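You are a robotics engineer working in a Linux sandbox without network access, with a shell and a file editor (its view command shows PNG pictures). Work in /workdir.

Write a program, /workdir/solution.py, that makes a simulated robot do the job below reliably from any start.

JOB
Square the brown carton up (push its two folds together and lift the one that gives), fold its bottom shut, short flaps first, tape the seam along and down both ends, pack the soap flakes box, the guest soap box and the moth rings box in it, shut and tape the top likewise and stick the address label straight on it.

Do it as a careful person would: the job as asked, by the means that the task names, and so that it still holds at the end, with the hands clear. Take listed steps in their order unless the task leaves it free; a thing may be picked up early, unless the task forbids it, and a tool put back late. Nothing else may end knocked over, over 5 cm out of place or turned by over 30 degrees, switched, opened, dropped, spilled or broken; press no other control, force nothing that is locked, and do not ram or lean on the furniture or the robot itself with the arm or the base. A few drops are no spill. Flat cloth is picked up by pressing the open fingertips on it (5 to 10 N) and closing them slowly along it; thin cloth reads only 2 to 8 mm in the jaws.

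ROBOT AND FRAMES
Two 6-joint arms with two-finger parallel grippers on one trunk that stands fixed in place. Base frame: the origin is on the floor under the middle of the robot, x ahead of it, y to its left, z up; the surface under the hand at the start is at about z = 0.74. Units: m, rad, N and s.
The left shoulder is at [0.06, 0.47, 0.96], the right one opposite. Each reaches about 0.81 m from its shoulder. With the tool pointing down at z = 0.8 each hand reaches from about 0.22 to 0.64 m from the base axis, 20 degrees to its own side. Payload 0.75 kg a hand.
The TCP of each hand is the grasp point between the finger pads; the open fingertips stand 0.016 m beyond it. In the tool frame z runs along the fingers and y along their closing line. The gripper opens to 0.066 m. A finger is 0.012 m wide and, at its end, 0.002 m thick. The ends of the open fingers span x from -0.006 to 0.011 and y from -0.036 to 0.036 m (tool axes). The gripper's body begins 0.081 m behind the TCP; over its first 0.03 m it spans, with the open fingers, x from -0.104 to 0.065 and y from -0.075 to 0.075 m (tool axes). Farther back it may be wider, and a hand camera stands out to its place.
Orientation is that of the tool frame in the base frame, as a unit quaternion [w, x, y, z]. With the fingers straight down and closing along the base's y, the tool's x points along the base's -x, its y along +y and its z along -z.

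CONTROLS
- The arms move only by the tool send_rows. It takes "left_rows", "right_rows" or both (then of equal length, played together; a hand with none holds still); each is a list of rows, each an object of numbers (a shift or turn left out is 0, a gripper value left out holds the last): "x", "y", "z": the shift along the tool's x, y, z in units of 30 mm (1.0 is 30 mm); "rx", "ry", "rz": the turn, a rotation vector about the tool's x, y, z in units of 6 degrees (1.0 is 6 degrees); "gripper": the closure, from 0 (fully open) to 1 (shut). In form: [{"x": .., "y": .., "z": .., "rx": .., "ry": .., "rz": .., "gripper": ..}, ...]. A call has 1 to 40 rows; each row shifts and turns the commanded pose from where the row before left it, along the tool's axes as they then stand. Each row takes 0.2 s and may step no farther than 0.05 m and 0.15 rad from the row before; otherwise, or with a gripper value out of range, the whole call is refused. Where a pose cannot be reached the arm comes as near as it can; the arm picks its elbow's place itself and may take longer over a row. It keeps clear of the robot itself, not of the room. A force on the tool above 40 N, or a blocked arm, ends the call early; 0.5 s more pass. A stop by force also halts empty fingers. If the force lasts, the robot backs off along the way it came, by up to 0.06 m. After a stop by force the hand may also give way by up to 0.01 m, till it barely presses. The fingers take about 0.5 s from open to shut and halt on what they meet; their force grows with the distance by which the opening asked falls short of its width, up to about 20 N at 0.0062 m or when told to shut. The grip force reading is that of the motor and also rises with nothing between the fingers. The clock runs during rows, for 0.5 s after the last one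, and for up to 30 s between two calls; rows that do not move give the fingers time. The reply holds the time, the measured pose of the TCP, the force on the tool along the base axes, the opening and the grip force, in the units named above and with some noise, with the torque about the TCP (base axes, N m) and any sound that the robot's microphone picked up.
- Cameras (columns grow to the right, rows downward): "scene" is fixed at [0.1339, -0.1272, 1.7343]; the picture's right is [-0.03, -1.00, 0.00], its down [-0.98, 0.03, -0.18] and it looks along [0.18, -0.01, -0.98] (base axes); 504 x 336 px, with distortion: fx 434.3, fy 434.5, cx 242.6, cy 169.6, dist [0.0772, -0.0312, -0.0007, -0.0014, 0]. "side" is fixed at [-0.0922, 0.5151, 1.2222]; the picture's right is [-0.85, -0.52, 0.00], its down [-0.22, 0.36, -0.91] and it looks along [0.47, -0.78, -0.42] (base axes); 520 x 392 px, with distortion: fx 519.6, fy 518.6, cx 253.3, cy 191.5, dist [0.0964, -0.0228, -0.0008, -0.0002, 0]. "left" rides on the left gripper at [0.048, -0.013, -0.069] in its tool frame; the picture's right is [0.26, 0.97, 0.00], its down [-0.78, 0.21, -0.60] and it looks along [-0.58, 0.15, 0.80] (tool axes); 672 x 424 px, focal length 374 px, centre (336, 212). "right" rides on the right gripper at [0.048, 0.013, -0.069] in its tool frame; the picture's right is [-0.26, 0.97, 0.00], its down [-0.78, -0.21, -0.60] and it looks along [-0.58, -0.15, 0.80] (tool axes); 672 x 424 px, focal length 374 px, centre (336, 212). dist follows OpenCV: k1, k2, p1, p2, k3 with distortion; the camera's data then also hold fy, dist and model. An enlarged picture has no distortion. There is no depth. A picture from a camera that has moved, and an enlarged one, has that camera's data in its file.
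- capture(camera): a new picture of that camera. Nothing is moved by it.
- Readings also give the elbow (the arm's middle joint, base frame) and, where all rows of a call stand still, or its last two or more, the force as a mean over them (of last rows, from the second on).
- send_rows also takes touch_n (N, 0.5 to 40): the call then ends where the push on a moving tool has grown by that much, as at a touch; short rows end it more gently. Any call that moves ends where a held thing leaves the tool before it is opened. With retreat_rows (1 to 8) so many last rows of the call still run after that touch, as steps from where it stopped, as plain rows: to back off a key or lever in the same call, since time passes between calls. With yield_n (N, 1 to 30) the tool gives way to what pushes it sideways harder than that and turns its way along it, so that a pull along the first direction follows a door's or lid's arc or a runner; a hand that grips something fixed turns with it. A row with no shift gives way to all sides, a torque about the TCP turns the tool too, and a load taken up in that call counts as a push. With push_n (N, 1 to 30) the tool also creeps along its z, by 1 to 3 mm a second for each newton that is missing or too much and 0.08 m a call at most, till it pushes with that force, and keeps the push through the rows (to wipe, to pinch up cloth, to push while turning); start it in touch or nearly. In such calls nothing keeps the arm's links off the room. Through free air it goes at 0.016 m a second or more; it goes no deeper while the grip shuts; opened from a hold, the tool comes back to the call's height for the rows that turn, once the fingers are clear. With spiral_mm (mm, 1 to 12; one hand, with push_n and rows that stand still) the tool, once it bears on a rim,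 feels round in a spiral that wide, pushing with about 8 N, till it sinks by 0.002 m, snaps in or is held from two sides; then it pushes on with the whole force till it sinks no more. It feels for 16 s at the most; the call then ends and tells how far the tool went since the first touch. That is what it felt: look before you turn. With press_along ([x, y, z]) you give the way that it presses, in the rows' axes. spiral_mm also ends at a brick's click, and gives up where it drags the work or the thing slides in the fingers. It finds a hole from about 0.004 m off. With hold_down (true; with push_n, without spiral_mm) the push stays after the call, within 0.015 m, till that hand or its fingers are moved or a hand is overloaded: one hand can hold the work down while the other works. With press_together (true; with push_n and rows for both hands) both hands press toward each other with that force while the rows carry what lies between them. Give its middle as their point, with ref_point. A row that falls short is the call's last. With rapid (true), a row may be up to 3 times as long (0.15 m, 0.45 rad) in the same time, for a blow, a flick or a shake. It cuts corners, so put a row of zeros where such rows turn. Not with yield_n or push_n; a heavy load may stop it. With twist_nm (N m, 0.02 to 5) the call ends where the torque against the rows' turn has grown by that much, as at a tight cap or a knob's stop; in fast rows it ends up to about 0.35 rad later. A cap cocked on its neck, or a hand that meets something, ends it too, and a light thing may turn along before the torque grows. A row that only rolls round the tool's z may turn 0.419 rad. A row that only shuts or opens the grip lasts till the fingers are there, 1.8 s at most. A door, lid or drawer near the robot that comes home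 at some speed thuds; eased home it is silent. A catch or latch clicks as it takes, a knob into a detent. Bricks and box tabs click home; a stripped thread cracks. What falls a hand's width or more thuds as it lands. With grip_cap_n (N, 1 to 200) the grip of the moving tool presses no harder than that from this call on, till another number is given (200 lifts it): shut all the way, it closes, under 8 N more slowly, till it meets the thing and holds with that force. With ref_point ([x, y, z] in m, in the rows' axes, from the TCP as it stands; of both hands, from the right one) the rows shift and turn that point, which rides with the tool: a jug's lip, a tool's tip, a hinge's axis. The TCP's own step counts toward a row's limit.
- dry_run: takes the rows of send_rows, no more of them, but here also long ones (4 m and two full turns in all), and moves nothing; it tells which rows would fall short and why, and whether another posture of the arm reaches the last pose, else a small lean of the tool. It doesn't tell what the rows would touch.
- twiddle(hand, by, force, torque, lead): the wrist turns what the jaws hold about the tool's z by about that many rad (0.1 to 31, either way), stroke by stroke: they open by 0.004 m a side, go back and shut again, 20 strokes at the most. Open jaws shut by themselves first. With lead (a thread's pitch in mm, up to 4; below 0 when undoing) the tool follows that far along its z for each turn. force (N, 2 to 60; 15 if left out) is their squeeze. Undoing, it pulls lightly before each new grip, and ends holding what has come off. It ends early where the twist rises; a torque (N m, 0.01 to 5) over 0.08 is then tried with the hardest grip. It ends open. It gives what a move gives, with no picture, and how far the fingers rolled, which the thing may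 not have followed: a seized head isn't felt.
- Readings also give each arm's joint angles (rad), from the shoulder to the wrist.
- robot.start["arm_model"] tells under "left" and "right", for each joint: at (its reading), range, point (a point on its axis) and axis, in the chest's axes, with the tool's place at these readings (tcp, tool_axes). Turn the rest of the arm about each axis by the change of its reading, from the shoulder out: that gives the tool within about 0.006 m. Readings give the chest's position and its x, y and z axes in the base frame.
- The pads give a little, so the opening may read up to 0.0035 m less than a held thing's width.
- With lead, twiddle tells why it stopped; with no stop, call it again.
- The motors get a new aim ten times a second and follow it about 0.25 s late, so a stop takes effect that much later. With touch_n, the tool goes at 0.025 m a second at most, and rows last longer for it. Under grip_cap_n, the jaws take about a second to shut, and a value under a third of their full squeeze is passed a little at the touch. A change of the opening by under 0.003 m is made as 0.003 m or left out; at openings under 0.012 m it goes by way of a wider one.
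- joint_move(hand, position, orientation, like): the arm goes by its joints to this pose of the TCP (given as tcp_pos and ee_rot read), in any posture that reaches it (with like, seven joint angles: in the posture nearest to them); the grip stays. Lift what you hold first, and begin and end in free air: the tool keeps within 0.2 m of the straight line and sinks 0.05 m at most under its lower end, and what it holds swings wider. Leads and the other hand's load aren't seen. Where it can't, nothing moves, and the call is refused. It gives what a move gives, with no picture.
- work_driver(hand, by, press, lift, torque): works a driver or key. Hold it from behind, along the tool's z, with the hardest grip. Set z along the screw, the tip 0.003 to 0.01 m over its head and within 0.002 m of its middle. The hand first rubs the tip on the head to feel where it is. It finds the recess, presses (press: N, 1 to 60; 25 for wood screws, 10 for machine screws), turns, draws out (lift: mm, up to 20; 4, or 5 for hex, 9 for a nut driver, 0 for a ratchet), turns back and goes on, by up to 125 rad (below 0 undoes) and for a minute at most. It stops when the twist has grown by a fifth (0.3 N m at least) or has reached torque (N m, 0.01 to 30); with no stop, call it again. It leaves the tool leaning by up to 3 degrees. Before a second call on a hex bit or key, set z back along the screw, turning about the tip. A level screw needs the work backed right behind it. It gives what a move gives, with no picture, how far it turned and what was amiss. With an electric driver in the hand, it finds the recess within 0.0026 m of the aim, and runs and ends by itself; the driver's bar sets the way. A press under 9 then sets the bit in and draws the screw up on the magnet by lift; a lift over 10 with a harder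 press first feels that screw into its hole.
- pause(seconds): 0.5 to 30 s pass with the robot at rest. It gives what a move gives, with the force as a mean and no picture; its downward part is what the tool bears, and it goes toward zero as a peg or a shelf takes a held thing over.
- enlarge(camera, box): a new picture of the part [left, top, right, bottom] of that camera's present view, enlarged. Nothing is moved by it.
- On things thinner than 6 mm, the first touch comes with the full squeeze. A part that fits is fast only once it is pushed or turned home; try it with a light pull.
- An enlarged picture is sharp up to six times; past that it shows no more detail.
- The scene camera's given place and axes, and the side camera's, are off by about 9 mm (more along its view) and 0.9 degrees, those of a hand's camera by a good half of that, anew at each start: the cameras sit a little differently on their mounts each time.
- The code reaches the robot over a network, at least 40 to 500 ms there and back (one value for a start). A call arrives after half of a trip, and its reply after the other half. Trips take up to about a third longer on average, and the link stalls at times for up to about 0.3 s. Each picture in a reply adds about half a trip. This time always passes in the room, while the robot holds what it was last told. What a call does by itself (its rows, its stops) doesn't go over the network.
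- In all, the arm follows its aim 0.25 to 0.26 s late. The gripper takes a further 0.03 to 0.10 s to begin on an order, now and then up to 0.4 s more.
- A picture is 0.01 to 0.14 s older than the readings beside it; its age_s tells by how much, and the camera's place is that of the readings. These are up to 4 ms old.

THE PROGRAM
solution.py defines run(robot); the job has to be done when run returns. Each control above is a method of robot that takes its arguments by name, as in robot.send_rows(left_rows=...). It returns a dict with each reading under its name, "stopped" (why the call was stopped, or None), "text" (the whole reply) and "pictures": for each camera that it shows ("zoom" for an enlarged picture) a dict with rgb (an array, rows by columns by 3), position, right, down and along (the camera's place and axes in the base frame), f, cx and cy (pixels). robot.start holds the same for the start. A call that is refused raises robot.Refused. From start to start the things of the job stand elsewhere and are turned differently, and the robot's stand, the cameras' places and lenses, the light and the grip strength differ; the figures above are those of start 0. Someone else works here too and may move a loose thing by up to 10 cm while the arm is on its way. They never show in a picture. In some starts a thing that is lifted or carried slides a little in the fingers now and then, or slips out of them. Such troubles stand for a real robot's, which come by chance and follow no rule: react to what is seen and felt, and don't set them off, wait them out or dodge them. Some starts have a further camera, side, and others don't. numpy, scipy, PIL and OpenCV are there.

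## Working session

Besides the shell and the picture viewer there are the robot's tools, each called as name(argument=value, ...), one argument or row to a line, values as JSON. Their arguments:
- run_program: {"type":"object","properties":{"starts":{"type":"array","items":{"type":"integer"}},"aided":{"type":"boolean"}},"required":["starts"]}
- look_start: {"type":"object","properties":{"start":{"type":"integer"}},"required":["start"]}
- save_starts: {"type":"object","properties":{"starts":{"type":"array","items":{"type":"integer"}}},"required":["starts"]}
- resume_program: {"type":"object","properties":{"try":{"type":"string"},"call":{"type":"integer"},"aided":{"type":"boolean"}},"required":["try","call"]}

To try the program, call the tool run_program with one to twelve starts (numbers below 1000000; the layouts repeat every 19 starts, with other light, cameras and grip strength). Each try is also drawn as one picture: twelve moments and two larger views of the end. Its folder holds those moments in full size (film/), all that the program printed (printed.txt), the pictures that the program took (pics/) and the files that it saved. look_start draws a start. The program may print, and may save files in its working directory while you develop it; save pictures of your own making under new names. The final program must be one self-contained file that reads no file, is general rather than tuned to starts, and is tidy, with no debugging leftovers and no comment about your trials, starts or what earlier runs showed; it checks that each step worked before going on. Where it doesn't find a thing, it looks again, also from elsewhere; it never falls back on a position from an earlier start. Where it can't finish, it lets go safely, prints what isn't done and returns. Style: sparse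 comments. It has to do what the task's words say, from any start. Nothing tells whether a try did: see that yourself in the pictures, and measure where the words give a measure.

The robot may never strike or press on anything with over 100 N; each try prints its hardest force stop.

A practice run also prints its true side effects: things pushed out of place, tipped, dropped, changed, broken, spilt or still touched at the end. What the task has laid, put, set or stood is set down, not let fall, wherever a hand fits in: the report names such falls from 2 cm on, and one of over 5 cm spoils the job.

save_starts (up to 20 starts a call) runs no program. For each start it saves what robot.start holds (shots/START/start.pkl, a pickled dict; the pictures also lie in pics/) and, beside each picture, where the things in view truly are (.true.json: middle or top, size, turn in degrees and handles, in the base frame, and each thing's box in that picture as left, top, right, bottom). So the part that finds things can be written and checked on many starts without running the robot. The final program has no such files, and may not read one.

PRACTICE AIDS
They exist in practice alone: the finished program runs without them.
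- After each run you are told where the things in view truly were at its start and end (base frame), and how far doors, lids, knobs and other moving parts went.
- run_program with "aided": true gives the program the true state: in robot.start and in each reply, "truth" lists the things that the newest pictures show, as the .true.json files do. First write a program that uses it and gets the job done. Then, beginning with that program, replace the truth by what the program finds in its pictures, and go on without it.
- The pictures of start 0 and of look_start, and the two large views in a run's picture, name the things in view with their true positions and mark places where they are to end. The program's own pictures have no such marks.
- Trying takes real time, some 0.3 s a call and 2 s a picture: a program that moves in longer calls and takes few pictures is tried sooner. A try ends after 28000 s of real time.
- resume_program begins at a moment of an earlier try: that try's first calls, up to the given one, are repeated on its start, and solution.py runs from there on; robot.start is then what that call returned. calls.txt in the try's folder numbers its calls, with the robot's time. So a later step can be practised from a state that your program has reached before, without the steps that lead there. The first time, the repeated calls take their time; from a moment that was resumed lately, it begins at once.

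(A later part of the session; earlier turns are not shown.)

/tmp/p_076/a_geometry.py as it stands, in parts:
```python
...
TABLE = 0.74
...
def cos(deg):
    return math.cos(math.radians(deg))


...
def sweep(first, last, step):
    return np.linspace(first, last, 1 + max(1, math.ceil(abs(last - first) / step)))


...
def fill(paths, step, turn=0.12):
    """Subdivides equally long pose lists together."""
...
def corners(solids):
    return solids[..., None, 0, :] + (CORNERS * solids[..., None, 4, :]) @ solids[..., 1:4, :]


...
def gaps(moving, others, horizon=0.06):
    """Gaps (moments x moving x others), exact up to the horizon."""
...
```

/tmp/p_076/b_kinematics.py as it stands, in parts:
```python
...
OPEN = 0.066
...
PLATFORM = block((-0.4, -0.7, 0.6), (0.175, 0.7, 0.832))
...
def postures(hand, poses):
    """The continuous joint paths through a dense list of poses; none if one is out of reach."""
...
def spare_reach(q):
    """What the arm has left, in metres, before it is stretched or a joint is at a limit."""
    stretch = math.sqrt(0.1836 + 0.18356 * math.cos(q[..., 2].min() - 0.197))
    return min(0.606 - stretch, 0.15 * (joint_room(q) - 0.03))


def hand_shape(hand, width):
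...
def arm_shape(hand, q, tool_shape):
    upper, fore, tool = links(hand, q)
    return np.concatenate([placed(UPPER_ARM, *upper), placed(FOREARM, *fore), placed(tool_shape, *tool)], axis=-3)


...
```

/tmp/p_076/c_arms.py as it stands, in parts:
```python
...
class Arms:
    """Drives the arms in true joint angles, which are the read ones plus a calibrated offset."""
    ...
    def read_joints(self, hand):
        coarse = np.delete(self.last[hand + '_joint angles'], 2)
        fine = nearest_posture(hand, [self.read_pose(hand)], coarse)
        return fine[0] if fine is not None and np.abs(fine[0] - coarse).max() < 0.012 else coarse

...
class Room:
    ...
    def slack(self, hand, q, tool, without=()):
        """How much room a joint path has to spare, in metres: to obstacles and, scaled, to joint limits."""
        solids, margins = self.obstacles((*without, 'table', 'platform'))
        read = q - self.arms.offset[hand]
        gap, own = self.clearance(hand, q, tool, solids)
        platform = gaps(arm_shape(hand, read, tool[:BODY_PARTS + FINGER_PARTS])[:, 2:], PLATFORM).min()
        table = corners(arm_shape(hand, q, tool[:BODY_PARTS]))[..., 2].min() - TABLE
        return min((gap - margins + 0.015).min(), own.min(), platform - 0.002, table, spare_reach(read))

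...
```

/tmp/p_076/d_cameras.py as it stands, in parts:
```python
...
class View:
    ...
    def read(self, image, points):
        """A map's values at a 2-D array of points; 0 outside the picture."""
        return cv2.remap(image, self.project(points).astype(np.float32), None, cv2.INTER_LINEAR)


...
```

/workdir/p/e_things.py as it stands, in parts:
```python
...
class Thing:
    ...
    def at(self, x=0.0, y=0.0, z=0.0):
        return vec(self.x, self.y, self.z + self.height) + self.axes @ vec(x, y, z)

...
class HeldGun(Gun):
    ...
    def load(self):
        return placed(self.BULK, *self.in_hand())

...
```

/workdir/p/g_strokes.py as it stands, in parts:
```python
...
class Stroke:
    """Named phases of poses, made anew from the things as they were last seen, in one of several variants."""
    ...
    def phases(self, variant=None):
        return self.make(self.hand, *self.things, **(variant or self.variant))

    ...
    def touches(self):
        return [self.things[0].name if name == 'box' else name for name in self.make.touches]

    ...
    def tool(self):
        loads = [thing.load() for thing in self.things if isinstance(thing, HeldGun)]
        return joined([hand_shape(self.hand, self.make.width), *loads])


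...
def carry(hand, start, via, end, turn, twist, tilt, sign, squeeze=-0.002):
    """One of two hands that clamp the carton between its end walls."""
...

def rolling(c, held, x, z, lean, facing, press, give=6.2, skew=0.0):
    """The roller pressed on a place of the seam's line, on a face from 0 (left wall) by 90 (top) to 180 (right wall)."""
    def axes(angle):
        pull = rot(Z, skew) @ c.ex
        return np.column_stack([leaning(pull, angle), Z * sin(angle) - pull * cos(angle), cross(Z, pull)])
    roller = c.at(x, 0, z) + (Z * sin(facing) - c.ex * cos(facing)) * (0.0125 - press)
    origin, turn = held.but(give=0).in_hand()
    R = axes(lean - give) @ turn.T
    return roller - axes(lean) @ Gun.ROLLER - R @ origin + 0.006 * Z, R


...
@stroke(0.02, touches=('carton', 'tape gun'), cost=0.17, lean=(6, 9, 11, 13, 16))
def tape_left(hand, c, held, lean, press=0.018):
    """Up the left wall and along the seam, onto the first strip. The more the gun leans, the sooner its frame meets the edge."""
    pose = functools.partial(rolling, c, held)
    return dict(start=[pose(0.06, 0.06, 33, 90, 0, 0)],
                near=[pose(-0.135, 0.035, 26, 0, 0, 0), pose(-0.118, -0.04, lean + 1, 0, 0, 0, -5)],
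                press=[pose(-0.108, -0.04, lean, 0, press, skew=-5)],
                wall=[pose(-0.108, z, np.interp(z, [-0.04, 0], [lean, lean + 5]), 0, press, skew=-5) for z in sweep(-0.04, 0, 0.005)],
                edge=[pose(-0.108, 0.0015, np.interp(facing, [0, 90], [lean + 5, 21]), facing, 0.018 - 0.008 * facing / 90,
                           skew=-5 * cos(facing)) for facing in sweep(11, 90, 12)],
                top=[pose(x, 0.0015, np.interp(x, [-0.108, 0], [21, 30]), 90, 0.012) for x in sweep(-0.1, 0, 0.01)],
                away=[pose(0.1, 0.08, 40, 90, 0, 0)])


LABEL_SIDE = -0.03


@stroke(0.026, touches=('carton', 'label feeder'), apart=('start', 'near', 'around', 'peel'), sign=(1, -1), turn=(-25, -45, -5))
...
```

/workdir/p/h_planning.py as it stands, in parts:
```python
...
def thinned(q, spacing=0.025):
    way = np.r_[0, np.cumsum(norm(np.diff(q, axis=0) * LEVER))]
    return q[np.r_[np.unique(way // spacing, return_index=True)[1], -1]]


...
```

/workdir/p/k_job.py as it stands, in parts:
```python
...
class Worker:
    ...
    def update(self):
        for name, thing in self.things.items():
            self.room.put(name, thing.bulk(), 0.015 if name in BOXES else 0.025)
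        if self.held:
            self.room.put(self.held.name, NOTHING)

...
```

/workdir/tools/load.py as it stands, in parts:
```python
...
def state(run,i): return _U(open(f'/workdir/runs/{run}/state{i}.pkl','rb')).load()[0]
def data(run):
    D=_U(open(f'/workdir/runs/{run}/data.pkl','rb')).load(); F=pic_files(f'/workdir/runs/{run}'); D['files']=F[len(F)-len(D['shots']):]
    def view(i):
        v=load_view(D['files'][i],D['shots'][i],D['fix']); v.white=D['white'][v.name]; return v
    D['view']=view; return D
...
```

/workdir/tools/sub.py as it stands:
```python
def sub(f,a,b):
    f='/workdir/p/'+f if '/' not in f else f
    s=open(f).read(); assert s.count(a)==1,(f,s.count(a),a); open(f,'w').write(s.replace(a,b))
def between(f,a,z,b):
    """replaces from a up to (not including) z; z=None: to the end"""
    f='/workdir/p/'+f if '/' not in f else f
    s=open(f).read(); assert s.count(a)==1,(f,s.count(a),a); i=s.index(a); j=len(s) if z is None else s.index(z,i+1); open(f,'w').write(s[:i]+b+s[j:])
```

resume_program(
  try="083_start17",
  call=462,
  aided=true,
)

```text
start 17: the program ran to its end; ended at 810 s after 3 calls; force stops 0; side effects: parcel right is still touched; parcel left is still touched; picture: runs/090_start17/film.png
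truly, at the start (base frame, m): soap flakes box middle [0.35, 0.148, 0.77], turned -5.0 degrees; brown carton inside top [0.299, -0.094, 0.818], turned -102.0 degrees; guest soap box middle [0.362, 0.255, 0.76], turned -18.0 degrees; moth rings box middle [0.226, 0.187, 0.771], turned -10.0 degrees; address label middle [0.471, 0.153, 0.815], turned -75.0 degrees; label feeder middle [0.496, 0.159, 0.777], turned -75.0 degrees; brown carton left wall middle [0.347, -0.073, 0.748], turned to 2.0 degrees (shut 90.0, open 0.0); brown carton back wall middle [0.311, -0.249, 0.751], turned to 178.0 degrees (shut 90.0, open 0.0); brown carton left bottom flap middle [0.266, -0.056, 0.748], turned to 0.0 degrees (shut 90.0, open 0.0); brown carton front bottom flap middle [0.256, -0.085, 0.742], turned to 0.0 degrees (shut 90.0, open 0.0); brown carton left top flap middle [0.428, -0.089, 0.748], turned to 0.0 degrees (shut 90.0, open 0.0); brown carton front top flap middle [0.425, -0.119, 0.742], turned to 0.0 degrees (shut 90.0, open 0.0); brown carton back bottom flap middle [0.226, -0.232, 0.751], turned to 0.0 degrees (shut 90.0, open 0.0); brown carton back top flap middle [0.395, -0.266, 0.751], turned to 0.0 degrees (shut 90.0, open 0.0); brown carton right wall middle [0.305, -0.279, 0.744], turned to 2.0 degrees (shut 90.0, open 0.0); brown carton right bottom flap middle [0.224, -0.262, 0.744], turned to -0.0 degrees (shut 90.0, open 0.0)
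truly, at the end (base frame, m): brown carton middle [0.356, -0.101, 0.921], turned -84.0 degrees; soap flakes box middle [0.402, 0.417, 0.77], turned 90.0 degrees; brown carton inside top [0.384, -0.098, 0.838], turned -84.0 degrees; guest soap box middle [0.453, 0.296, 0.76], turned 0.0 degrees; moth rings box middle [0.256, 0.394, 0.771], turned 44.0 degrees; address label middle [0.471, 0.153, 0.815], turned -75.0 degrees; brown carton left wall middle [0.332, 0.004, 0.845], turned to 89.8 degrees (shut 90.0, open 0.0); brown carton right wall middle [0.353, -0.208, 0.844], turned to 89.8 degrees (shut 90.0, open 0.0); brown carton right top flap middle [0.272, -0.216, 0.859], turned to 0.0 degrees (shut 90.0, open 0.0); brown carton left top flap middle [0.251, -0.004, 0.86], turned to -0.0 degrees (shut 90.0, open 0.0); brown carton left bottom flap middle [0.379, -0.029, 0.837], turned to 89.9 degrees (shut 90.0, open 0.0); brown carton right bottom flap middle [0.392, -0.166, 0.837], turned to 89.9 degrees (shut 90.0, open 0.0); brown carton back bottom flap middle [0.383, -0.098, 0.798], turned to 90.2 degrees (shut 90.0, open 0.0); brown carton front bottom flap middle [0.396, -0.097, 0.874], turned to 90.2 degrees (shut 90.0, open 0.0); brown carton back wall middle [0.329, -0.103, 0.769], turned to 90.2 degrees (shut 90.0, open 0.0); brown carton back top flap middle [0.244, -0.112, 0.785], turned to 1.3 degrees (shut 90.0, open 0.0)
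truly, parts that move: brown carton left wall turns from 90 (shut) to 0 (open) degrees: 2 at the start, 2 to 92.2 on the way, 89.8 at the end; brown carton back wall turns from 90 (shut) to 0 (open) degrees: 178 at the start, 87.8 to 178 on the way, 90.2 at the end; brown carton left bottom flap turns from 90 (shut) to 0 (open) degrees: 0 at the start, 0 to 92.4 on the way, 89.9 at the end; brown carton front bottom flap turns from 90 (shut) to 0 (open) degrees: 0 at the start, -5.6 to 90.3 on the way, 90.2 at the end; brown carton left top flap turns from 90 (shut) to 0 (open) degrees: 0 at the start, 0 to 0 on the way, -0 at the end; brown carton front top flap turns from 90 (shut) to 0 (open) degrees: 0 at the start, -1.4 to 1.9 on the way, -0.7 at the end; brown carton back bottom flap turns from 90 (shut) to 0 (open) degrees: 0 at the start, -1.4 to 90.3 on the way, 90.2 at the end; brown carton back top flap turns from 90 (shut) to 0 (open) degrees: 0 at the start, -4.3 to 4.7 on the way, 1.3 at the end
finished | call 465 real 3
```

```bash
cd /workdir; grep -E "EXP|FAIL|STOP" runs/090*/log.txt | cut -c1-220
```

```text
463 EXP start [0.301  0.0159 0.8367] [ 1.3 15.4 -2. ] [ 0.3507 -0.232   0.8445] [  5.6 -17.9 -13.2] [0.671, 0.702, -0.141, 0.194]
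464 EXP zero [0.3007 0.0159 0.8367] [ 1.8 16.  -2. ] [ 0.3505 -0.2321  0.8446] [  4.3 -17.7 -13.6] [0.67, 0.702, -0.142, 0.193]
465 EXP tiny [0.3004 0.0156 0.8375] [ 3.1 16.8 -2. ] [ 0.351  -0.232   0.8447] [  4.4 -19.5 -12.3] [0.67, 0.702, -0.142, 0.194]
```

```bash
cd /workdir; cat > /tmp/t21.py <<'E'
exec(open('/workdir/tools/load.py').read())
D=data('083_start17'); T={t[0]:t for t in D['trace']}
for n in (461,462,465,466):
    A=Arms.__new__(Arms); A.last=T[n][3]; q=A.read_joints('left'); S=arm_shape('left',q,hand_shape('left',OPEN))
    g=gaps(S[None],PLATFORM,0.1)[0,:,0]; print(n,q.round(2),(g[:11]*1e3).round(), 'min corner', corners(S[g.argmin():][:1])[0].min(0))
print(D['fix']['left'][6:])
job=state('083_start17',6); job=job[0] if isinstance(job,tuple) else job
for k,v in job.plan.items(): print(k,round(v.thing.x,3),round(v.thing.y,3),round(v.thing.yaw),round(v.slack*1e3,1))
c=job.carton; via,end=job.plan['turn over'].thing,job.plan['top'].thing; job.update()
s=Stroke(carry,'left',c,via,end,180)
for v in carry.variants:
    ph=s.phases(v); poses=[p for x in ph.values() for p in x]
    for q in postures('left',fill({'left':poses},0.04,0.3)['left']):
        q-=2*np.pi*np.round((q.max(0)+q.min(0))/(4*np.pi)); read=q-job.arms.offset['left']
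        if spare_reach(read)>-0.003: print(v,'reach %.0f'%(spare_reach(read)*1e3),'slack %.0f'%(1e3*job.room.slack('left',thinned(q),s.tool(),s.touches())),'plat %.0f'%(1e3*gaps(arm_shape('left',read,s.tool())[:,2:],PLATFORM).min()),'table %.0f'%(1e3*(corners(arm_shape('left',q,s.tool()[:5]))[...,2].min()-TABLE)))
E
OMP_NUM_THREADS=1 python /tmp/t21.py 2>&1 | tail -45 | cut -c1-200
```

```text
461 [ 0.8   0.65  2.08  2.36  1.09 -0.3 ] [100. 100. 100.  91. 100.  63. 100. 100. 100. 100. 100.] min corner [0.234 0.088 0.801]
462 [0.85 0.79 2.07 2.48 1.32 1.27] [100. 100.  98.  60.  67.  75. 100.  14.  58. 100. 100.] min corner [0.189 0.093 0.771]
465 [0.87 0.79 2.07 2.48 1.31 1.26] [100. 100.  98.  54.  62.  67. 100.   6.  50. 100. 100.] min corner [0.181 0.09  0.77 ]
466 [0.84 0.76 2.13 2.45 1.34 1.24] [100. 100. 100.  53.  62.  67. 100.   4.  48. 100. 100.] min corner [0.179 0.109 0.773]
[-0.02  -0.004 -0.002  0.044  0.022 -0.035]
bottom 0.335 -0.02 -90 11.8
square 0.326 -0.092 -90 -0.5
stand 0.344 -0.056 -90 12.2
top 0.326 -0.017 -90 9.8
bottom tape 0.335 -0.175 -99 9.9
turn over 0.34 -0.1 -84 1.3
top tape 0.364 -0.156 -90 12.4
label 0.364 -0.156 -90 -7.4
{'twist': -18, 'tilt': 7, 'sign': 1} reach 42 slack -6 plat 17 table 16
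{'twist': -18, 'tilt': 7, 'sign': -1} reach 44 slack -30 plat 36 table -30
{'twist': -18, 'tilt': 0, 'sign': 1} reach 32 slack -19 plat 13 table 3
{'twist': -18, 'tilt': 0, 'sign': -1} reach 34 slack -44 plat 40 table -44
{'twist': -18, 'tilt': 14, 'sign': 1} reach 51 slack -3 plat 18 table 20
{'twist': 0, 'tilt': 7, 'sign': 1} reach 30 slack -3 plat 4 table 17
{'twist': -18, 'tilt': 14, 'sign': -1} reach 52 slack -16 plat 33 table -16
{'twist': 0, 'tilt': 7, 'sign': -1} reach 32 slack -29 plat 38 table -29
{'twist': 0, 'tilt': 0, 'sign': 1} reach 22 slack -12 plat 4 table 4
{'twist': -36, 'tilt': 7, 'sign': 1} reach 43 slack -3 plat 27 table 14
{'twist': 0, 'tilt': 0, 'sign': -1} reach 24 slack -42 plat 42 table -42
{'twist': 0, 'tilt': 14, 'sign': 1} reach 42 slack -8 plat 4 table 23
{'twist': -36, 'tilt': 7, 'sign': -1} reach 44 slack -21 plat 35 table -21
{'twist': -36, 'tilt': 0, 'sign': 1} reach 33 slack -24 plat 19 table 2
{'twist': 36, 'tilt': 7, 'sign': 1} reach 6 slack -18 plat 3 table 14
{'twist': 0, 'tilt': 14, 'sign': -1} reach 45 slack -14 plat 35 table -14
{'twist': -36, 'tilt': 0, 'sign': -1} reach 34 slack -34 plat 38 table -34
{'twist': -36, 'tilt': 14, 'sign': 1} reach 52 slack -4 plat 29 table 24
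{'twist': 36, 'tilt': 7, 'sign': -1} reach 8 slack -21 plat 50 table -21
{'twist': 36, 'tilt': 0, 'sign': 1} reach 20 slack -17 plat 6 table 2
{'twist': -36, 'tilt': 14, 'sign': -1} reach 52 slack -6 plat 32 table -6
{'twist': 36, 'tilt': 0, 'sign': -1} reach 21 slack -34 plat 49 table -34
```

```bash
cd /workdir; grep -H "STOP" runs/07[4-9]*/log.txt runs/08[0-3]*/log.txt | sed 's/runs.//; s/.log.txt//' | cut -c1-210 | head -40; sed -n 40,70p tools/load.py; ls runs/*/state1.pkl | tr '\n' ' '
```

```text
076_start3:181 STOP send_rows stopped in row 13 (right hand): the force on the tool passed its limit at 40 N (the readings are from after the stop); the commanded pose is now the measured one []
076_start9:382 STOP send_rows stopped in row 20 (right hand): the held thing left the tool; the commanded pose is now the measured one []
078_start11:736 STOP send_rows stopped in row 23 (left hand): the force on the tool passed its limit at 44 N (the readings are from after the stop); the commanded pose is now the measured one []
078_start3:182 STOP send_rows stopped in row 4 (right hand): the force on the tool passed its limit at 40 N (the readings are from after the stop); the commanded pose is now the measured one []
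078_start3:451 STOP send_rows stopped in row 7 (left hand): the force on the tool passed its limit at 40 N (the readings are from after the stop); the commanded pose is now the measured one []
078_start3:513 STOP send_rows stopped in row 8 (left hand): the force on the tool passed its limit at 42 N (the readings are from after the stop); the commanded pose is now the measured one []
078_start3:762 STOP send_rows stopped in row 8 (left hand): the force on the tool passed its limit at 40 N (the readings are from after the stop); the commanded pose is now the measured one []
078_start7:710 STOP send_rows stopped in row 6 (left hand): the force on the tool passed its limit at 40 N (the readings are from after the stop); the commanded pose is now the measured one []
078_start7:817 STOP send_rows stopped in row 6 (left hand): the force on the tool passed its limit at 40 N (the readings are from after the stop); the commanded pose is now the measured one []
078_start8:142 STOP send_rows stopped in row 12 (left hand): the held thing left the tool; the commanded pose is now the measured one []
083_start16:622 STOP send_rows stopped in row 7 (right hand): the held thing left the tool; the commanded pose is now the measured one []
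083_start16:962 STOP send_rows stopped in row 5 (right hand): the held thing left the tool; the commanded pose is now the measured one []
083_start17:462 STOP send_rows None ["left hand out of reach, approached as far as the arm can: row 23 (row 23: the arm would meet the robot's body; short by 0.003 m and 0.052 rad)"]
083_start17:466 STOP send_rows None ["left hand out of reach, approached as far as the arm can: row 4 (row 4: the arm would meet the robot's body; short by 0.007 m and 0.0 rad)"]
083_start9:487 STOP send_rows stopped in row 5 (left hand): the held thing left the tool; the commanded pose is now the measured one []
exec(''.join(open(f).read() for f in sorted(glob.glob('/workdir/p/[k-l]_*.py'))))
class _U(pickle.Unpickler):
    def persistent_load(s,k): return None if k=='*' else globals()[k]
def state(run,i): return _U(open(f'/workdir/runs/{run}/state{i}.pkl','rb')).load()[0]
def data(run):
    D=_U(open(f'/workdir/runs/{run}/data.pkl','rb')).load(); F=pic_files(f'/workdir/runs/{run}'); D['files']=F[len(F)-len(D['shots']):]
    def view(i):
        v=load_view(D['files'][i],D['shots'][i],D['fix']); v.white=D['white'][v.name]; return v
    D['view']=view; return D
def low(room,needs): return [(n.make.__name__+n.hand[0] if isinstance(n,Stroke) else i, round(1000*v)) for i,n in enumerate(needs) if (v:=(rate(room,n) if isinstance(n,Stroke) else room.spare(n,('carton',)) if isinstance(n,np.ndarray) else n))<0.01]
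def tips(D,a,b,hands=HANDS):
    """true fingertip middle after calls a..b"""
    for n,tag,k,r,heard in D['trace']:
        if a<=n<=b and k!='pause':
            out=[]
            for h in hands:
                A=Arms.__new__(Arms); A.last=r; p,R=forward(h,A.read_joints(h)+D['fix'][h][6:])
                out+=[h[0].upper(),((p+R@vec(.0035,0,.016))*1000).round(1),'y',R[:,1].round(2),'F',np.round(r[h+'_wrist_force'])]
            print(n,tag,*out,*heard)
def topview(sets,scale=450):
    """sets: [(solids,colour)]; picture: up=+x, left=+y"""
    im=np.full((int(.7*scale),int(1.4*scale),3),255,np.uint8)
    for S,col in sets:
        for P in corners(S):
            P=P[P[:,2]<9]; cv2.polylines(im,[cv2.convexHull(np.column_stack([(0.6-P[:,1])*scale,(0.8-P[:,0])*scale]).astype(np.int32))],True,col,1)
    return im
runs/073_start0/state1.pkl runs/073_start1/state1.pkl runs/073_start6/state1.pkl runs/073_start9/state1.pkl runs/074_start0/state1.pkl runs/074_start1/state1.pkl runs/074_start6/state1.pkl runs/074_start9/state1.pkl runs/076_start0/state1.pkl runs/076_start1/state1.pkl runs/076_start12/state1.pkl runs/076_start14/state1.pkl runs/076_start3/state1.pkl runs/076_start5/state1.pkl runs/076_start7/state1.pkl runs/076_start9/state1.pkl runs/078_start1/state1.pkl runs/078_start10/state1.pkl runs/078_start11/state1.pkl runs/078_start12/state1.pkl runs/078_start2/state1.pkl runs/078_start3/state1.pkl runs/078_start5/state1.pkl runs/078_start6/state1.pkl runs/078_start7/state1.pkl runs/078_start8/state1.pkl runs/078_start9/state1.pkl runs/083_start13/state1.pkl runs/083_start15/state1.pkl runs/083_start16/state1.pkl runs/083_start17/state1.pkl runs/083_start18/state1.pkl runs/083_start26/state1.pkl runs/083_start30/state1.pkl runs/083_start31/state1.pkl runs/083_start4/state1.pkl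 runs/083_start9/state1.pkl 
```

```bash
cd /workdir; cat tools/sub.py; cat > /tmp/ed1.py <<'E'
exec(open('/workdir/tools/sub.py').read())
sub('g_strokes.py','def rolling(c, held, x, z, lean, facing, press, give=6.2, skew=0.0):','def rolling(c, held, x, z, lean, facing, press, give=6.2, skew=0.0, aside=0.0):')
sub('g_strokes.py','roller = c.at(x, 0, z) +','roller = c.at(x, aside, z) +')
between('g_strokes.py','''def tape_left(hand, c, held, lean, press=0.018):''','''

LABEL_SIDE''','''def tape_left(hand, c, held, lean):
    """Up the left wall and along the seam, onto the first strip. The more the gun leans, the sooner its frame meets the edge."""
    pose = functools.partial(rolling, c, held)
    # Pressing on the wall bends the arm toward the robot, so the roller is aimed beyond the seam.
    wall = functools.partial(pose, skew=-5, aside=0.012)
    return dict(start=[pose(0.06, 0.06, 33, 90, 0, 0)],
                near=[pose(-0.135, 0.035, 26, 0, 0, 0), wall(-0.118, -0.04, lean + 1, 0, 0, 0)],
                press=[wall(-0.108, -0.04, lean, 0, 0.018)],
                wall=[wall(-0.108, z, np.interp(z, [-0.04, 0], [lean, lean + 5]), 0, 0.018) for z in sweep(-0.04, 0, 0.005)],
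                edge=[pose(-0.108, 0.0015, np.interp(share, [0, 1], [lean + 5, 21]), 90 * share, 0.018 - 0.008 * share,
                           skew=-5 * cos(90 * share), aside=0.012 - 0.006 * share) for share in sweep(0.125, 1, 0.125)],
                top=[pose(x, 0.0015, np.interp(x, [-0.108, 0], [21, 30]), 90, 0.012, aside=0.002 - 0.04 * x)
                     for x in sweep(-0.1, 0, 0.01)],
                away=[pose(0.1, 0.08, 40, 90, 0, 0)])
''')
sub('c_arms.py','platform - 0.002, table','platform - 0.008, table')
E
python /tmp/ed1.py; grep -n -A18 "^def tape_left" p/g_strokes.py | tail -8; awk '($1>=612 && $1<=640) || ($1>=945 && $1<=966)' runs/083_start16/log.txt | cut -c1-170
```

```text
def sub(f,a,b):
    f='/workdir/p/'+f if '/' not in f else f
    s=open(f).read(); assert s.count(a)==1,(f,s.count(a),a); open(f,'w').write(s.replace(a,b))
def between(f,a,z,b):
    """replaces from a up to (not including) z; z=None: to the end"""
    f='/workdir/p/'+f if '/' not in f else f
    s=open(f).read(); assert s.count(a)==1,(f,s.count(a),a); i=s.index(a); j=len(s) if z is None else s.index(z,i+1); open(f,'w').write(s[:i]+b+s[j:])
401-                top=[pose(x, 0.0015, np.interp(x, [-0.108, 0], [21, 30]), 90, 0.012, aside=0.002 - 0.04 * x)
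402-                     for x in sweep(-0.1, 0, 0.01)],
403-                away=[pose(0.1, 0.08, 40, 90, 0, 0)])
404-
405-
406-LABEL_SIDE = -0.03
407-
408-
612    to take_gun send_ R[-1, -1, -4] w65.6
612 READY take_gun right {} 15
615 LOOK#64 tape gun 397,-595,-11.1 -> 396,-595,-11.0 share 0.72 sr | T [0.481, -0.599, 0.769] -11.0 t0
616    take_gun.near send_ R[1, 0, 3] w65.6
619 LOOK#65 tape gun 396,-595,-11.0 -> 397,-595,-11.0 share 0.70 sr | T [0.481, -0.599, 0.769] -11.0 t0
620    take_gun.around send_ R[1, -2, 3] w65.6
621    take_gun.around send_ R[-2, 0, 3] w21.6
622    take_gun.lift send_ R[1, -1, 1] w0.0
622 STOP send_rows stopped in row 7 (right hand): the held thing left the tool; the commanded pose is now the measured one []
622 NOTE take_gun.lift a hand was stopped; trying again
623    recover joint R[-3, 2, -3] w0.0
624    recover send_ L[1, 0, -4] w65.9
625    recover send_ R[0, -1, -5] w0.0
633    recover send_ L[2, 0, -2] w65.9
634    recover send_ R[1, 0, -2] w0.0
636 LOOK#66 carton 358,-140,-89.7 w91 n48 r85 f44 l88 -> 358,-140,-89.7 w92 n49 r87 f44 l88 share 0.95 s | T [0.434, -0.143, 0.79] -90.0 t90 w?/? F? R? B? L?
637    to watch send_ L[-6, 8, -3] w65.9
637 READY watch left {'side': 0, 'steep': 48, 'flip': 1} 15
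638    to watch send_ R[1, 0, -2] w65.9
639    to watch send_ R[2, 0, 3] w65.9
639 READY watch right {'side': 0, 'steep': 48, 'flip': 1} 15
945    take_gun.lift send_ R[-6, 2, -3] w21.6
946    take_gun.hang send_ R[10, -4, 0] w21.6
947    to show_gun send_ R[6, 0, -1] w21.6
947 READY show_gun right {} 15
952 GUN#106 -0.5,0.0,10.2 swing 4.5 share 0.44 | T (array([-1., -3.,  8.]), 5.5)
953    to hold_edge send_ R[1, 0, -10] w21.6
954    to hold_edge send_ L[-4, 8, 1] w65.9
955    to hold_edge joint L[-2, 6, 4] w65.9
956    to hold_edge send_ L[0, 5, 0] w65.9
956 READY hold_edge left {'sign': 1} 14
959 LOOK#107 carton 357,-141,-89.3 w92 n89 r91 f92 l88 -> 358,-141,-89.3 w91 n89 r91 f94 l89 share 0.85 sl | T [0.434, -0.143, 0.79] -90.0 t90 w90/90 F90 R90 B90 L90
960    hold_edge.near send_ L[0, 5, 2] w65.9
961    hold_edge.press send_ L[-1, 7, 19] w65.9
962    to tape_left send_ R[2, 0, 2] w0.0 heard: thud
962 STOP send_rows stopped in row 5 (right hand): the held thing left the tool; the commanded pose is now the measured one []
962 READY tape_left right {'lean': 9} 3
962 NOTE to tape_left the right hand was stopped on its way
962 FAILED to tape_left Traceback (most recent call last):
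```

View /workdir/runs/083_start16/film.png

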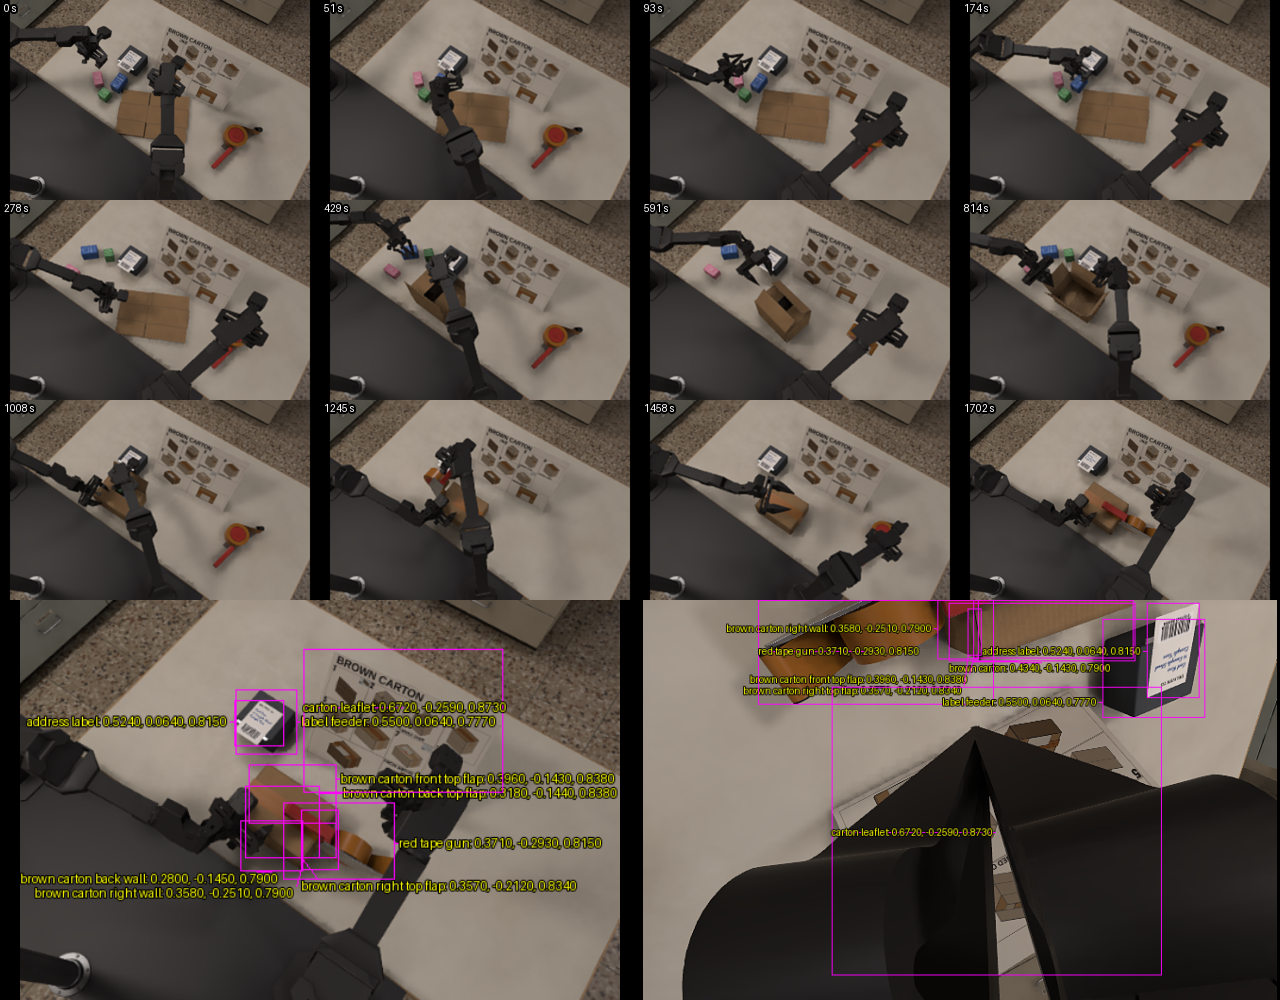

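```bash
cd /workdir; cat p/f_fitting.py | sed -n 85,180p; cat p/i_survey.py | sed -n 1,95p
```

```text
        return search(thing, views, blur * 0.9, math.degrees(blur / radius), cover)
    return thing, score[i, j]


Fit = collections.namedtuple('Fit', 'thing share score')


def refine(thing, views, spread, cover=NOTHING):
    """Fits the values named in spread to the pictures' edges; tells the share of the outline found, and a score of all edges."""
    keys, first = list(spread), vec(*(getattr(thing, key) for key in spread))
    overhead = 0.002 + 0.01 * max(thing.middle()[2] - 0.85, 0)
    doubt = vec(*spread.values(), *(0.001 if view.name in HANDS else overhead for view in views for _ in 'uv'))
    change = np.zeros(len(doubt))
    for reach, blurs in ((0.012, (0.005, 0.003)), (0.006, (0.002, 0.0012)), (0.004, (0.001, 0.0007))):
        offsets, rows, evidence, outer = np.linspace(-reach, reach, 25), [], [], []
        nudged = [thing.but(**{key: getattr(thing, key) + 0.01 * spread[key]}).solids() for key in keys]
        for i, view in enumerate(views):
            edges = Edges(thing, view, cover=cover)
            if len(edges.points) > 3:
                J = np.zeros((len(edges.points), len(doubt)))
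                J[:, :len(keys)] = np.transpose([((edges.on(solids) - edges.points) * edges.across).sum(1) / 0.01 for solids in nudged])
                own = slice(len(keys) + 2 * i, len(keys) + 2 * i + 2)
                J[:, own] = edges.across @ view.axes[:, :2] * doubt[own]
                edges.points = edges.points + edges.across * (J[:, own] @ change[own])[:, None]
                rows.append(J)
                evidence.append(edges.evidence(thing, view, offsets))
                outer.append(edges.outer)
        if not rows:
            return Fit(thing, 0.0, 0.0)
        J, evidence, outer, step = np.concatenate(rows), np.concatenate(evidence), np.concatenate(outer), 0 * change
        for blur in np.repeat(blurs, 5):
            likely = evidence * np.exp(-0.5 * ((offsets - (J @ step)[:, None]) / blur) ** 2)
            mass = likely.sum(1) + 1e-9
            weighted = J.T * (mass / (mass + 0.4)) / (3 * blur) ** 2
            step = np.linalg.solve(weighted @ J + np.eye(len(doubt)), weighted @ (likely @ offsets / mass) - change)
        change += step
        thing = thing.but(**dict(zip(keys, first + (change * doubt)[:len(keys)])))
    found = (evidence * (np.abs(offsets - (J @ step)[:, None]) < 0.002)).max(1) > 0.25
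    return Fit(thing, found[outer].sum() / (outer.sum() + 5), found.sum() - 0.5 * len(found))


def best_fit(guesses, views, cover=NOTHING):
    return max((refine(guess, views, guess.doubts, cover) for guess in guesses), key=lambda fit: fit.score)


def locate(thing, views, cover):
    """Fits a thing near where it is thought to be and, unless that fits well, within a hand's length of there."""
    fits = []
    for reach, turn in ((0.018, 8), (0.13, 45)):
        fits.append(best_fit([search(thing, views, reach, turn, cover)[0]], views, cover))
        if fits[-1].share > 0.8:
            break
    return max(fits, key=lambda fit: fit.score)


def overlap(carton, views):
    """How many square centimetres of the carton's outline are filled with its colour, less those that are not."""
    total = 0
    for view in views:
        mask = np.zeros(view.rgb.shape[:2], np.uint8)
        for points in corners(carton.solids()):
            cv2.fillConvexPoly(mask, cv2.convexHull(view.project(points).astype(np.int32)), 1)
        total += view.share(CARD)[mask > 0].sum() * (100 * norm(carton.middle() - view.eye) / view.f) ** 2
    return total


def fit_flaps(carton, views, cover, sides=('near', 'far', 'left', 'right') * 2):
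    """Tries flaps of a standing carton at all their likely angles."""
    for side in sides:
        beneath = side in HANDS and max(carton.near, carton.far) > 30
        angles = (-25, 0, 88) if beneath else (getattr(carton, side), -25, 0, 25, 50, 88)
        fits = (refine(carton.but(**{side: angle}), views, carton.doubts, cover) for angle in angles)
        carton = max(fits, key=lambda fit: fit.score + 0.5 * overlap(fit.thing, views)
                     + 10 * (abs(getattr(fit.thing, side) - getattr(carton, side)) < 12)).thing
    return carton


def bare_ends(c, views):
    """The halves of the seam on which, or below whose end, no tape is seen."""
    bare = []
    for end, sign in SIDE.items():
        lane = [(x, 0.002, Z) for x in sweep(0, 0.096, 0.008)] + [(0.1085, -z, sign * c.ex) for z in sweep(0.008, 0.036, 0.007)]
        points = np.array([[c.at(sign * x, y, z) for y in (-0.012, 0.012, -0.045, 0.045)] for x, z, _ in lane])
        normals, taped = np.array([normal for *_, normal in lane]), False
        for view in views:
            tint = view.read(cv2.blur(view.tints, (3, 3)), points)[..., :2] @ unit(vec(*ORANGE[:2]))
            clear = view.read(np.float32(~view.covered), points).min(1) > 0.9
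            facing = (unit(view.eye - points[:, 0]) * normals).sum(1) > 0.3
            taped = taped | clear & facing & (tint[:, :2].min(1) - tint[:, 2:].mean(1) > 0.16)
        if not taped.all():
            bare.insert(0, end)
    return bare


# ---------------------------------------------------------------- finding things

TABLE_TOP = (0.001, 0.001, (0, 1), (-0.6, 0.3))
CELL = 0.005


def table_grid(z):
    return np.stack(np.meshgrid(np.arange(0.1, 0.8, CELL), np.arange(-0.9, 0.9, CELL), [z], indexing='ij'), -1)[:, :, 0]


def nearest_views(thing, views, count):
    """The views that show most of a thing, the steep and close ones first."""
    points = corners(thing.solids()).reshape(-1, 3)

    def worth(view):
        pixels, line = view.project(points), view.eye - points.mean(0)
        seen = (~view.covered[tuple(pixels[view.inside(pixels)].astype(int).T[::-1])]).sum() / len(points)
        return seen ** 2 * unit(line)[2] ** 2 * min(view.f / norm(line), 900)
    return sorted(views, key=worth)[-count:]


def find(variants, views, turn, cover=NOTHING):
    """Looks anywhere on the table for a thing, in any of some variants. Gives the best fit."""
    points = corners(variants[0].solids()).reshape(-1, 3)
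    grid, window = table_grid(points[:, 2].max() - 0.005), int(np.ptp(points[:, :2], axis=0).min() / CELL)
    likely = grid[..., 0] > 0.18
    for colour in set(variants[0].colours):
        shares = np.array([view.read(view.share(colour), grid) for view in views])
        likely = likely * cv2.blur(np.maximum(shares, 0).sum(0) / (np.abs(shares).sum(0) + 0.5), (window, window))
    best = Fit(variants[0], 0.0, 0.0)
    for _ in range(4):
        spot = grid[np.unravel_index(likely.argmax(), likely.shape)]
        likely[norm(grid - spot) < 0.08] = 0
        for thing in variants:
            x, y, _ = spot + thing.at() - thing.middle()
            guess = thing.but(x=x, y=y)
            guess = search(guess, nearest_views(guess, views, 4), 0.06, turn, cover)[0]
            best = max(best, refine(guess, nearest_views(guess, views, 6), guess.doubts, cover), key=lambda fit: fit.share)
        if best.share > 0.55:
            break
    return best


def table_edges(views, solids):
    """How near to the robot and how far to its left the table is seen to reach."""
    grid = table_grid(TABLE)
    shares = np.array([view.read(cv2.blur(view.share(TABLE_TOP), (7, 7)), grid) for view in views])
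    local = np.einsum('xyki,kji->xykj', grid[:, :, None] - solids[:, 0], solids[:, 1:4])
    free = (np.abs(local) > solids[:, 4] + 0.03).any(3).all(2)
    on, seen = (shares.max(0) > 0.5) & free, (np.abs(shares).max(0) > 0.5) & free
    x, y = grid[:, 0, 0], grid[0, :, 1]
    across, ahead = (y > -0.45) & (y < 0.35), (x > 0.27) & (x < 0.6)
    off_rows = on[:, across].sum(1) < 0.45 * seen[:, across].sum(1)
    off_columns = on[ahead].sum(0) <= 0.45 * seen[ahead].sum(0)
    return x[off_rows & (x < 0.33)].max(initial=0.17) + CELL, y[off_columns & (y > 0.3)].min(initial=0.7)


def leaflet_solids(points):
    """The leaning leaflet from the points that lie on one slope, as wide as they allow; None if there are too few."""
    points, lean, best = points[(points[:, 0] > 0.42) & (points[:, 2] > TABLE + 0.02)], 30, (25, None, None)
    for yaw in sweep(-35, 35, 0.5):
        axes = rot(Z, yaw) @ rot(Y, lean)
        depth = (points - TABLE * Z) @ axes[:, 0]
        close = np.abs(depth[:, None] - depth) < 0.004
        if close.sum(1).max(initial=0) > best[0]:
            best = close.sum(1).max(), axes, points[close[close.sum(1).argmax()]]
    if best[1] is None:
        return None
    local = (best[2] - TABLE * Z) @ best[1]
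    depth, (low, high) = np.median(local[:, 0]), np.percentile(local[:, 1], [1, 99])
    foot = depth * sin(lean) / cos(lean)
    return placed(block((depth, min(high - 0.42, low), foot), (depth + 0.12, max(low + 0.42, high), foot + 0.31)), TABLE * Z, best[1])


def survey(views, points):
    """All the things of the job by name, the leaflet's solids and the table's edges."""
    wanted = [([Carton(yaw=-90)], 45), ([Feeder(yaw=-90)], 45), ([Gun(yaw=yaw) for yaw in (0, -35, 35)], 25)]
    wanted += [([Box(name=name, size=size, colours=[colour])], 90) for name, (size, colour) in BOXES.items()]
    things = {}
    for variants, turn in wanted:
        thing, share, _ = find(variants, views, turn)
        things[thing.name] = thing
        if share < 0.4:
            raise Trouble(f'the {thing.name} was not found')
    close = [view for view in views if view.name in HANDS]
    level = np.median([refine(thing, nearest_views(thing, close, 10), dict(PLACE, z=0.006)).thing.z
                       for thing in things.values() if not isinstance(thing, (Carton, Gun))])
    for thing in things.values():
        thing.become(refine(thing.but(z=level), nearest_views(thing, views, 8), PLACE).thing)
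    leaflet = leaflet_solids(points)
    if leaflet is None:
        raise Trouble('the leaflet was not found')
    return things, leaflet, table_edges(views, joined(thing.bulk() for thing in things.values()))
```

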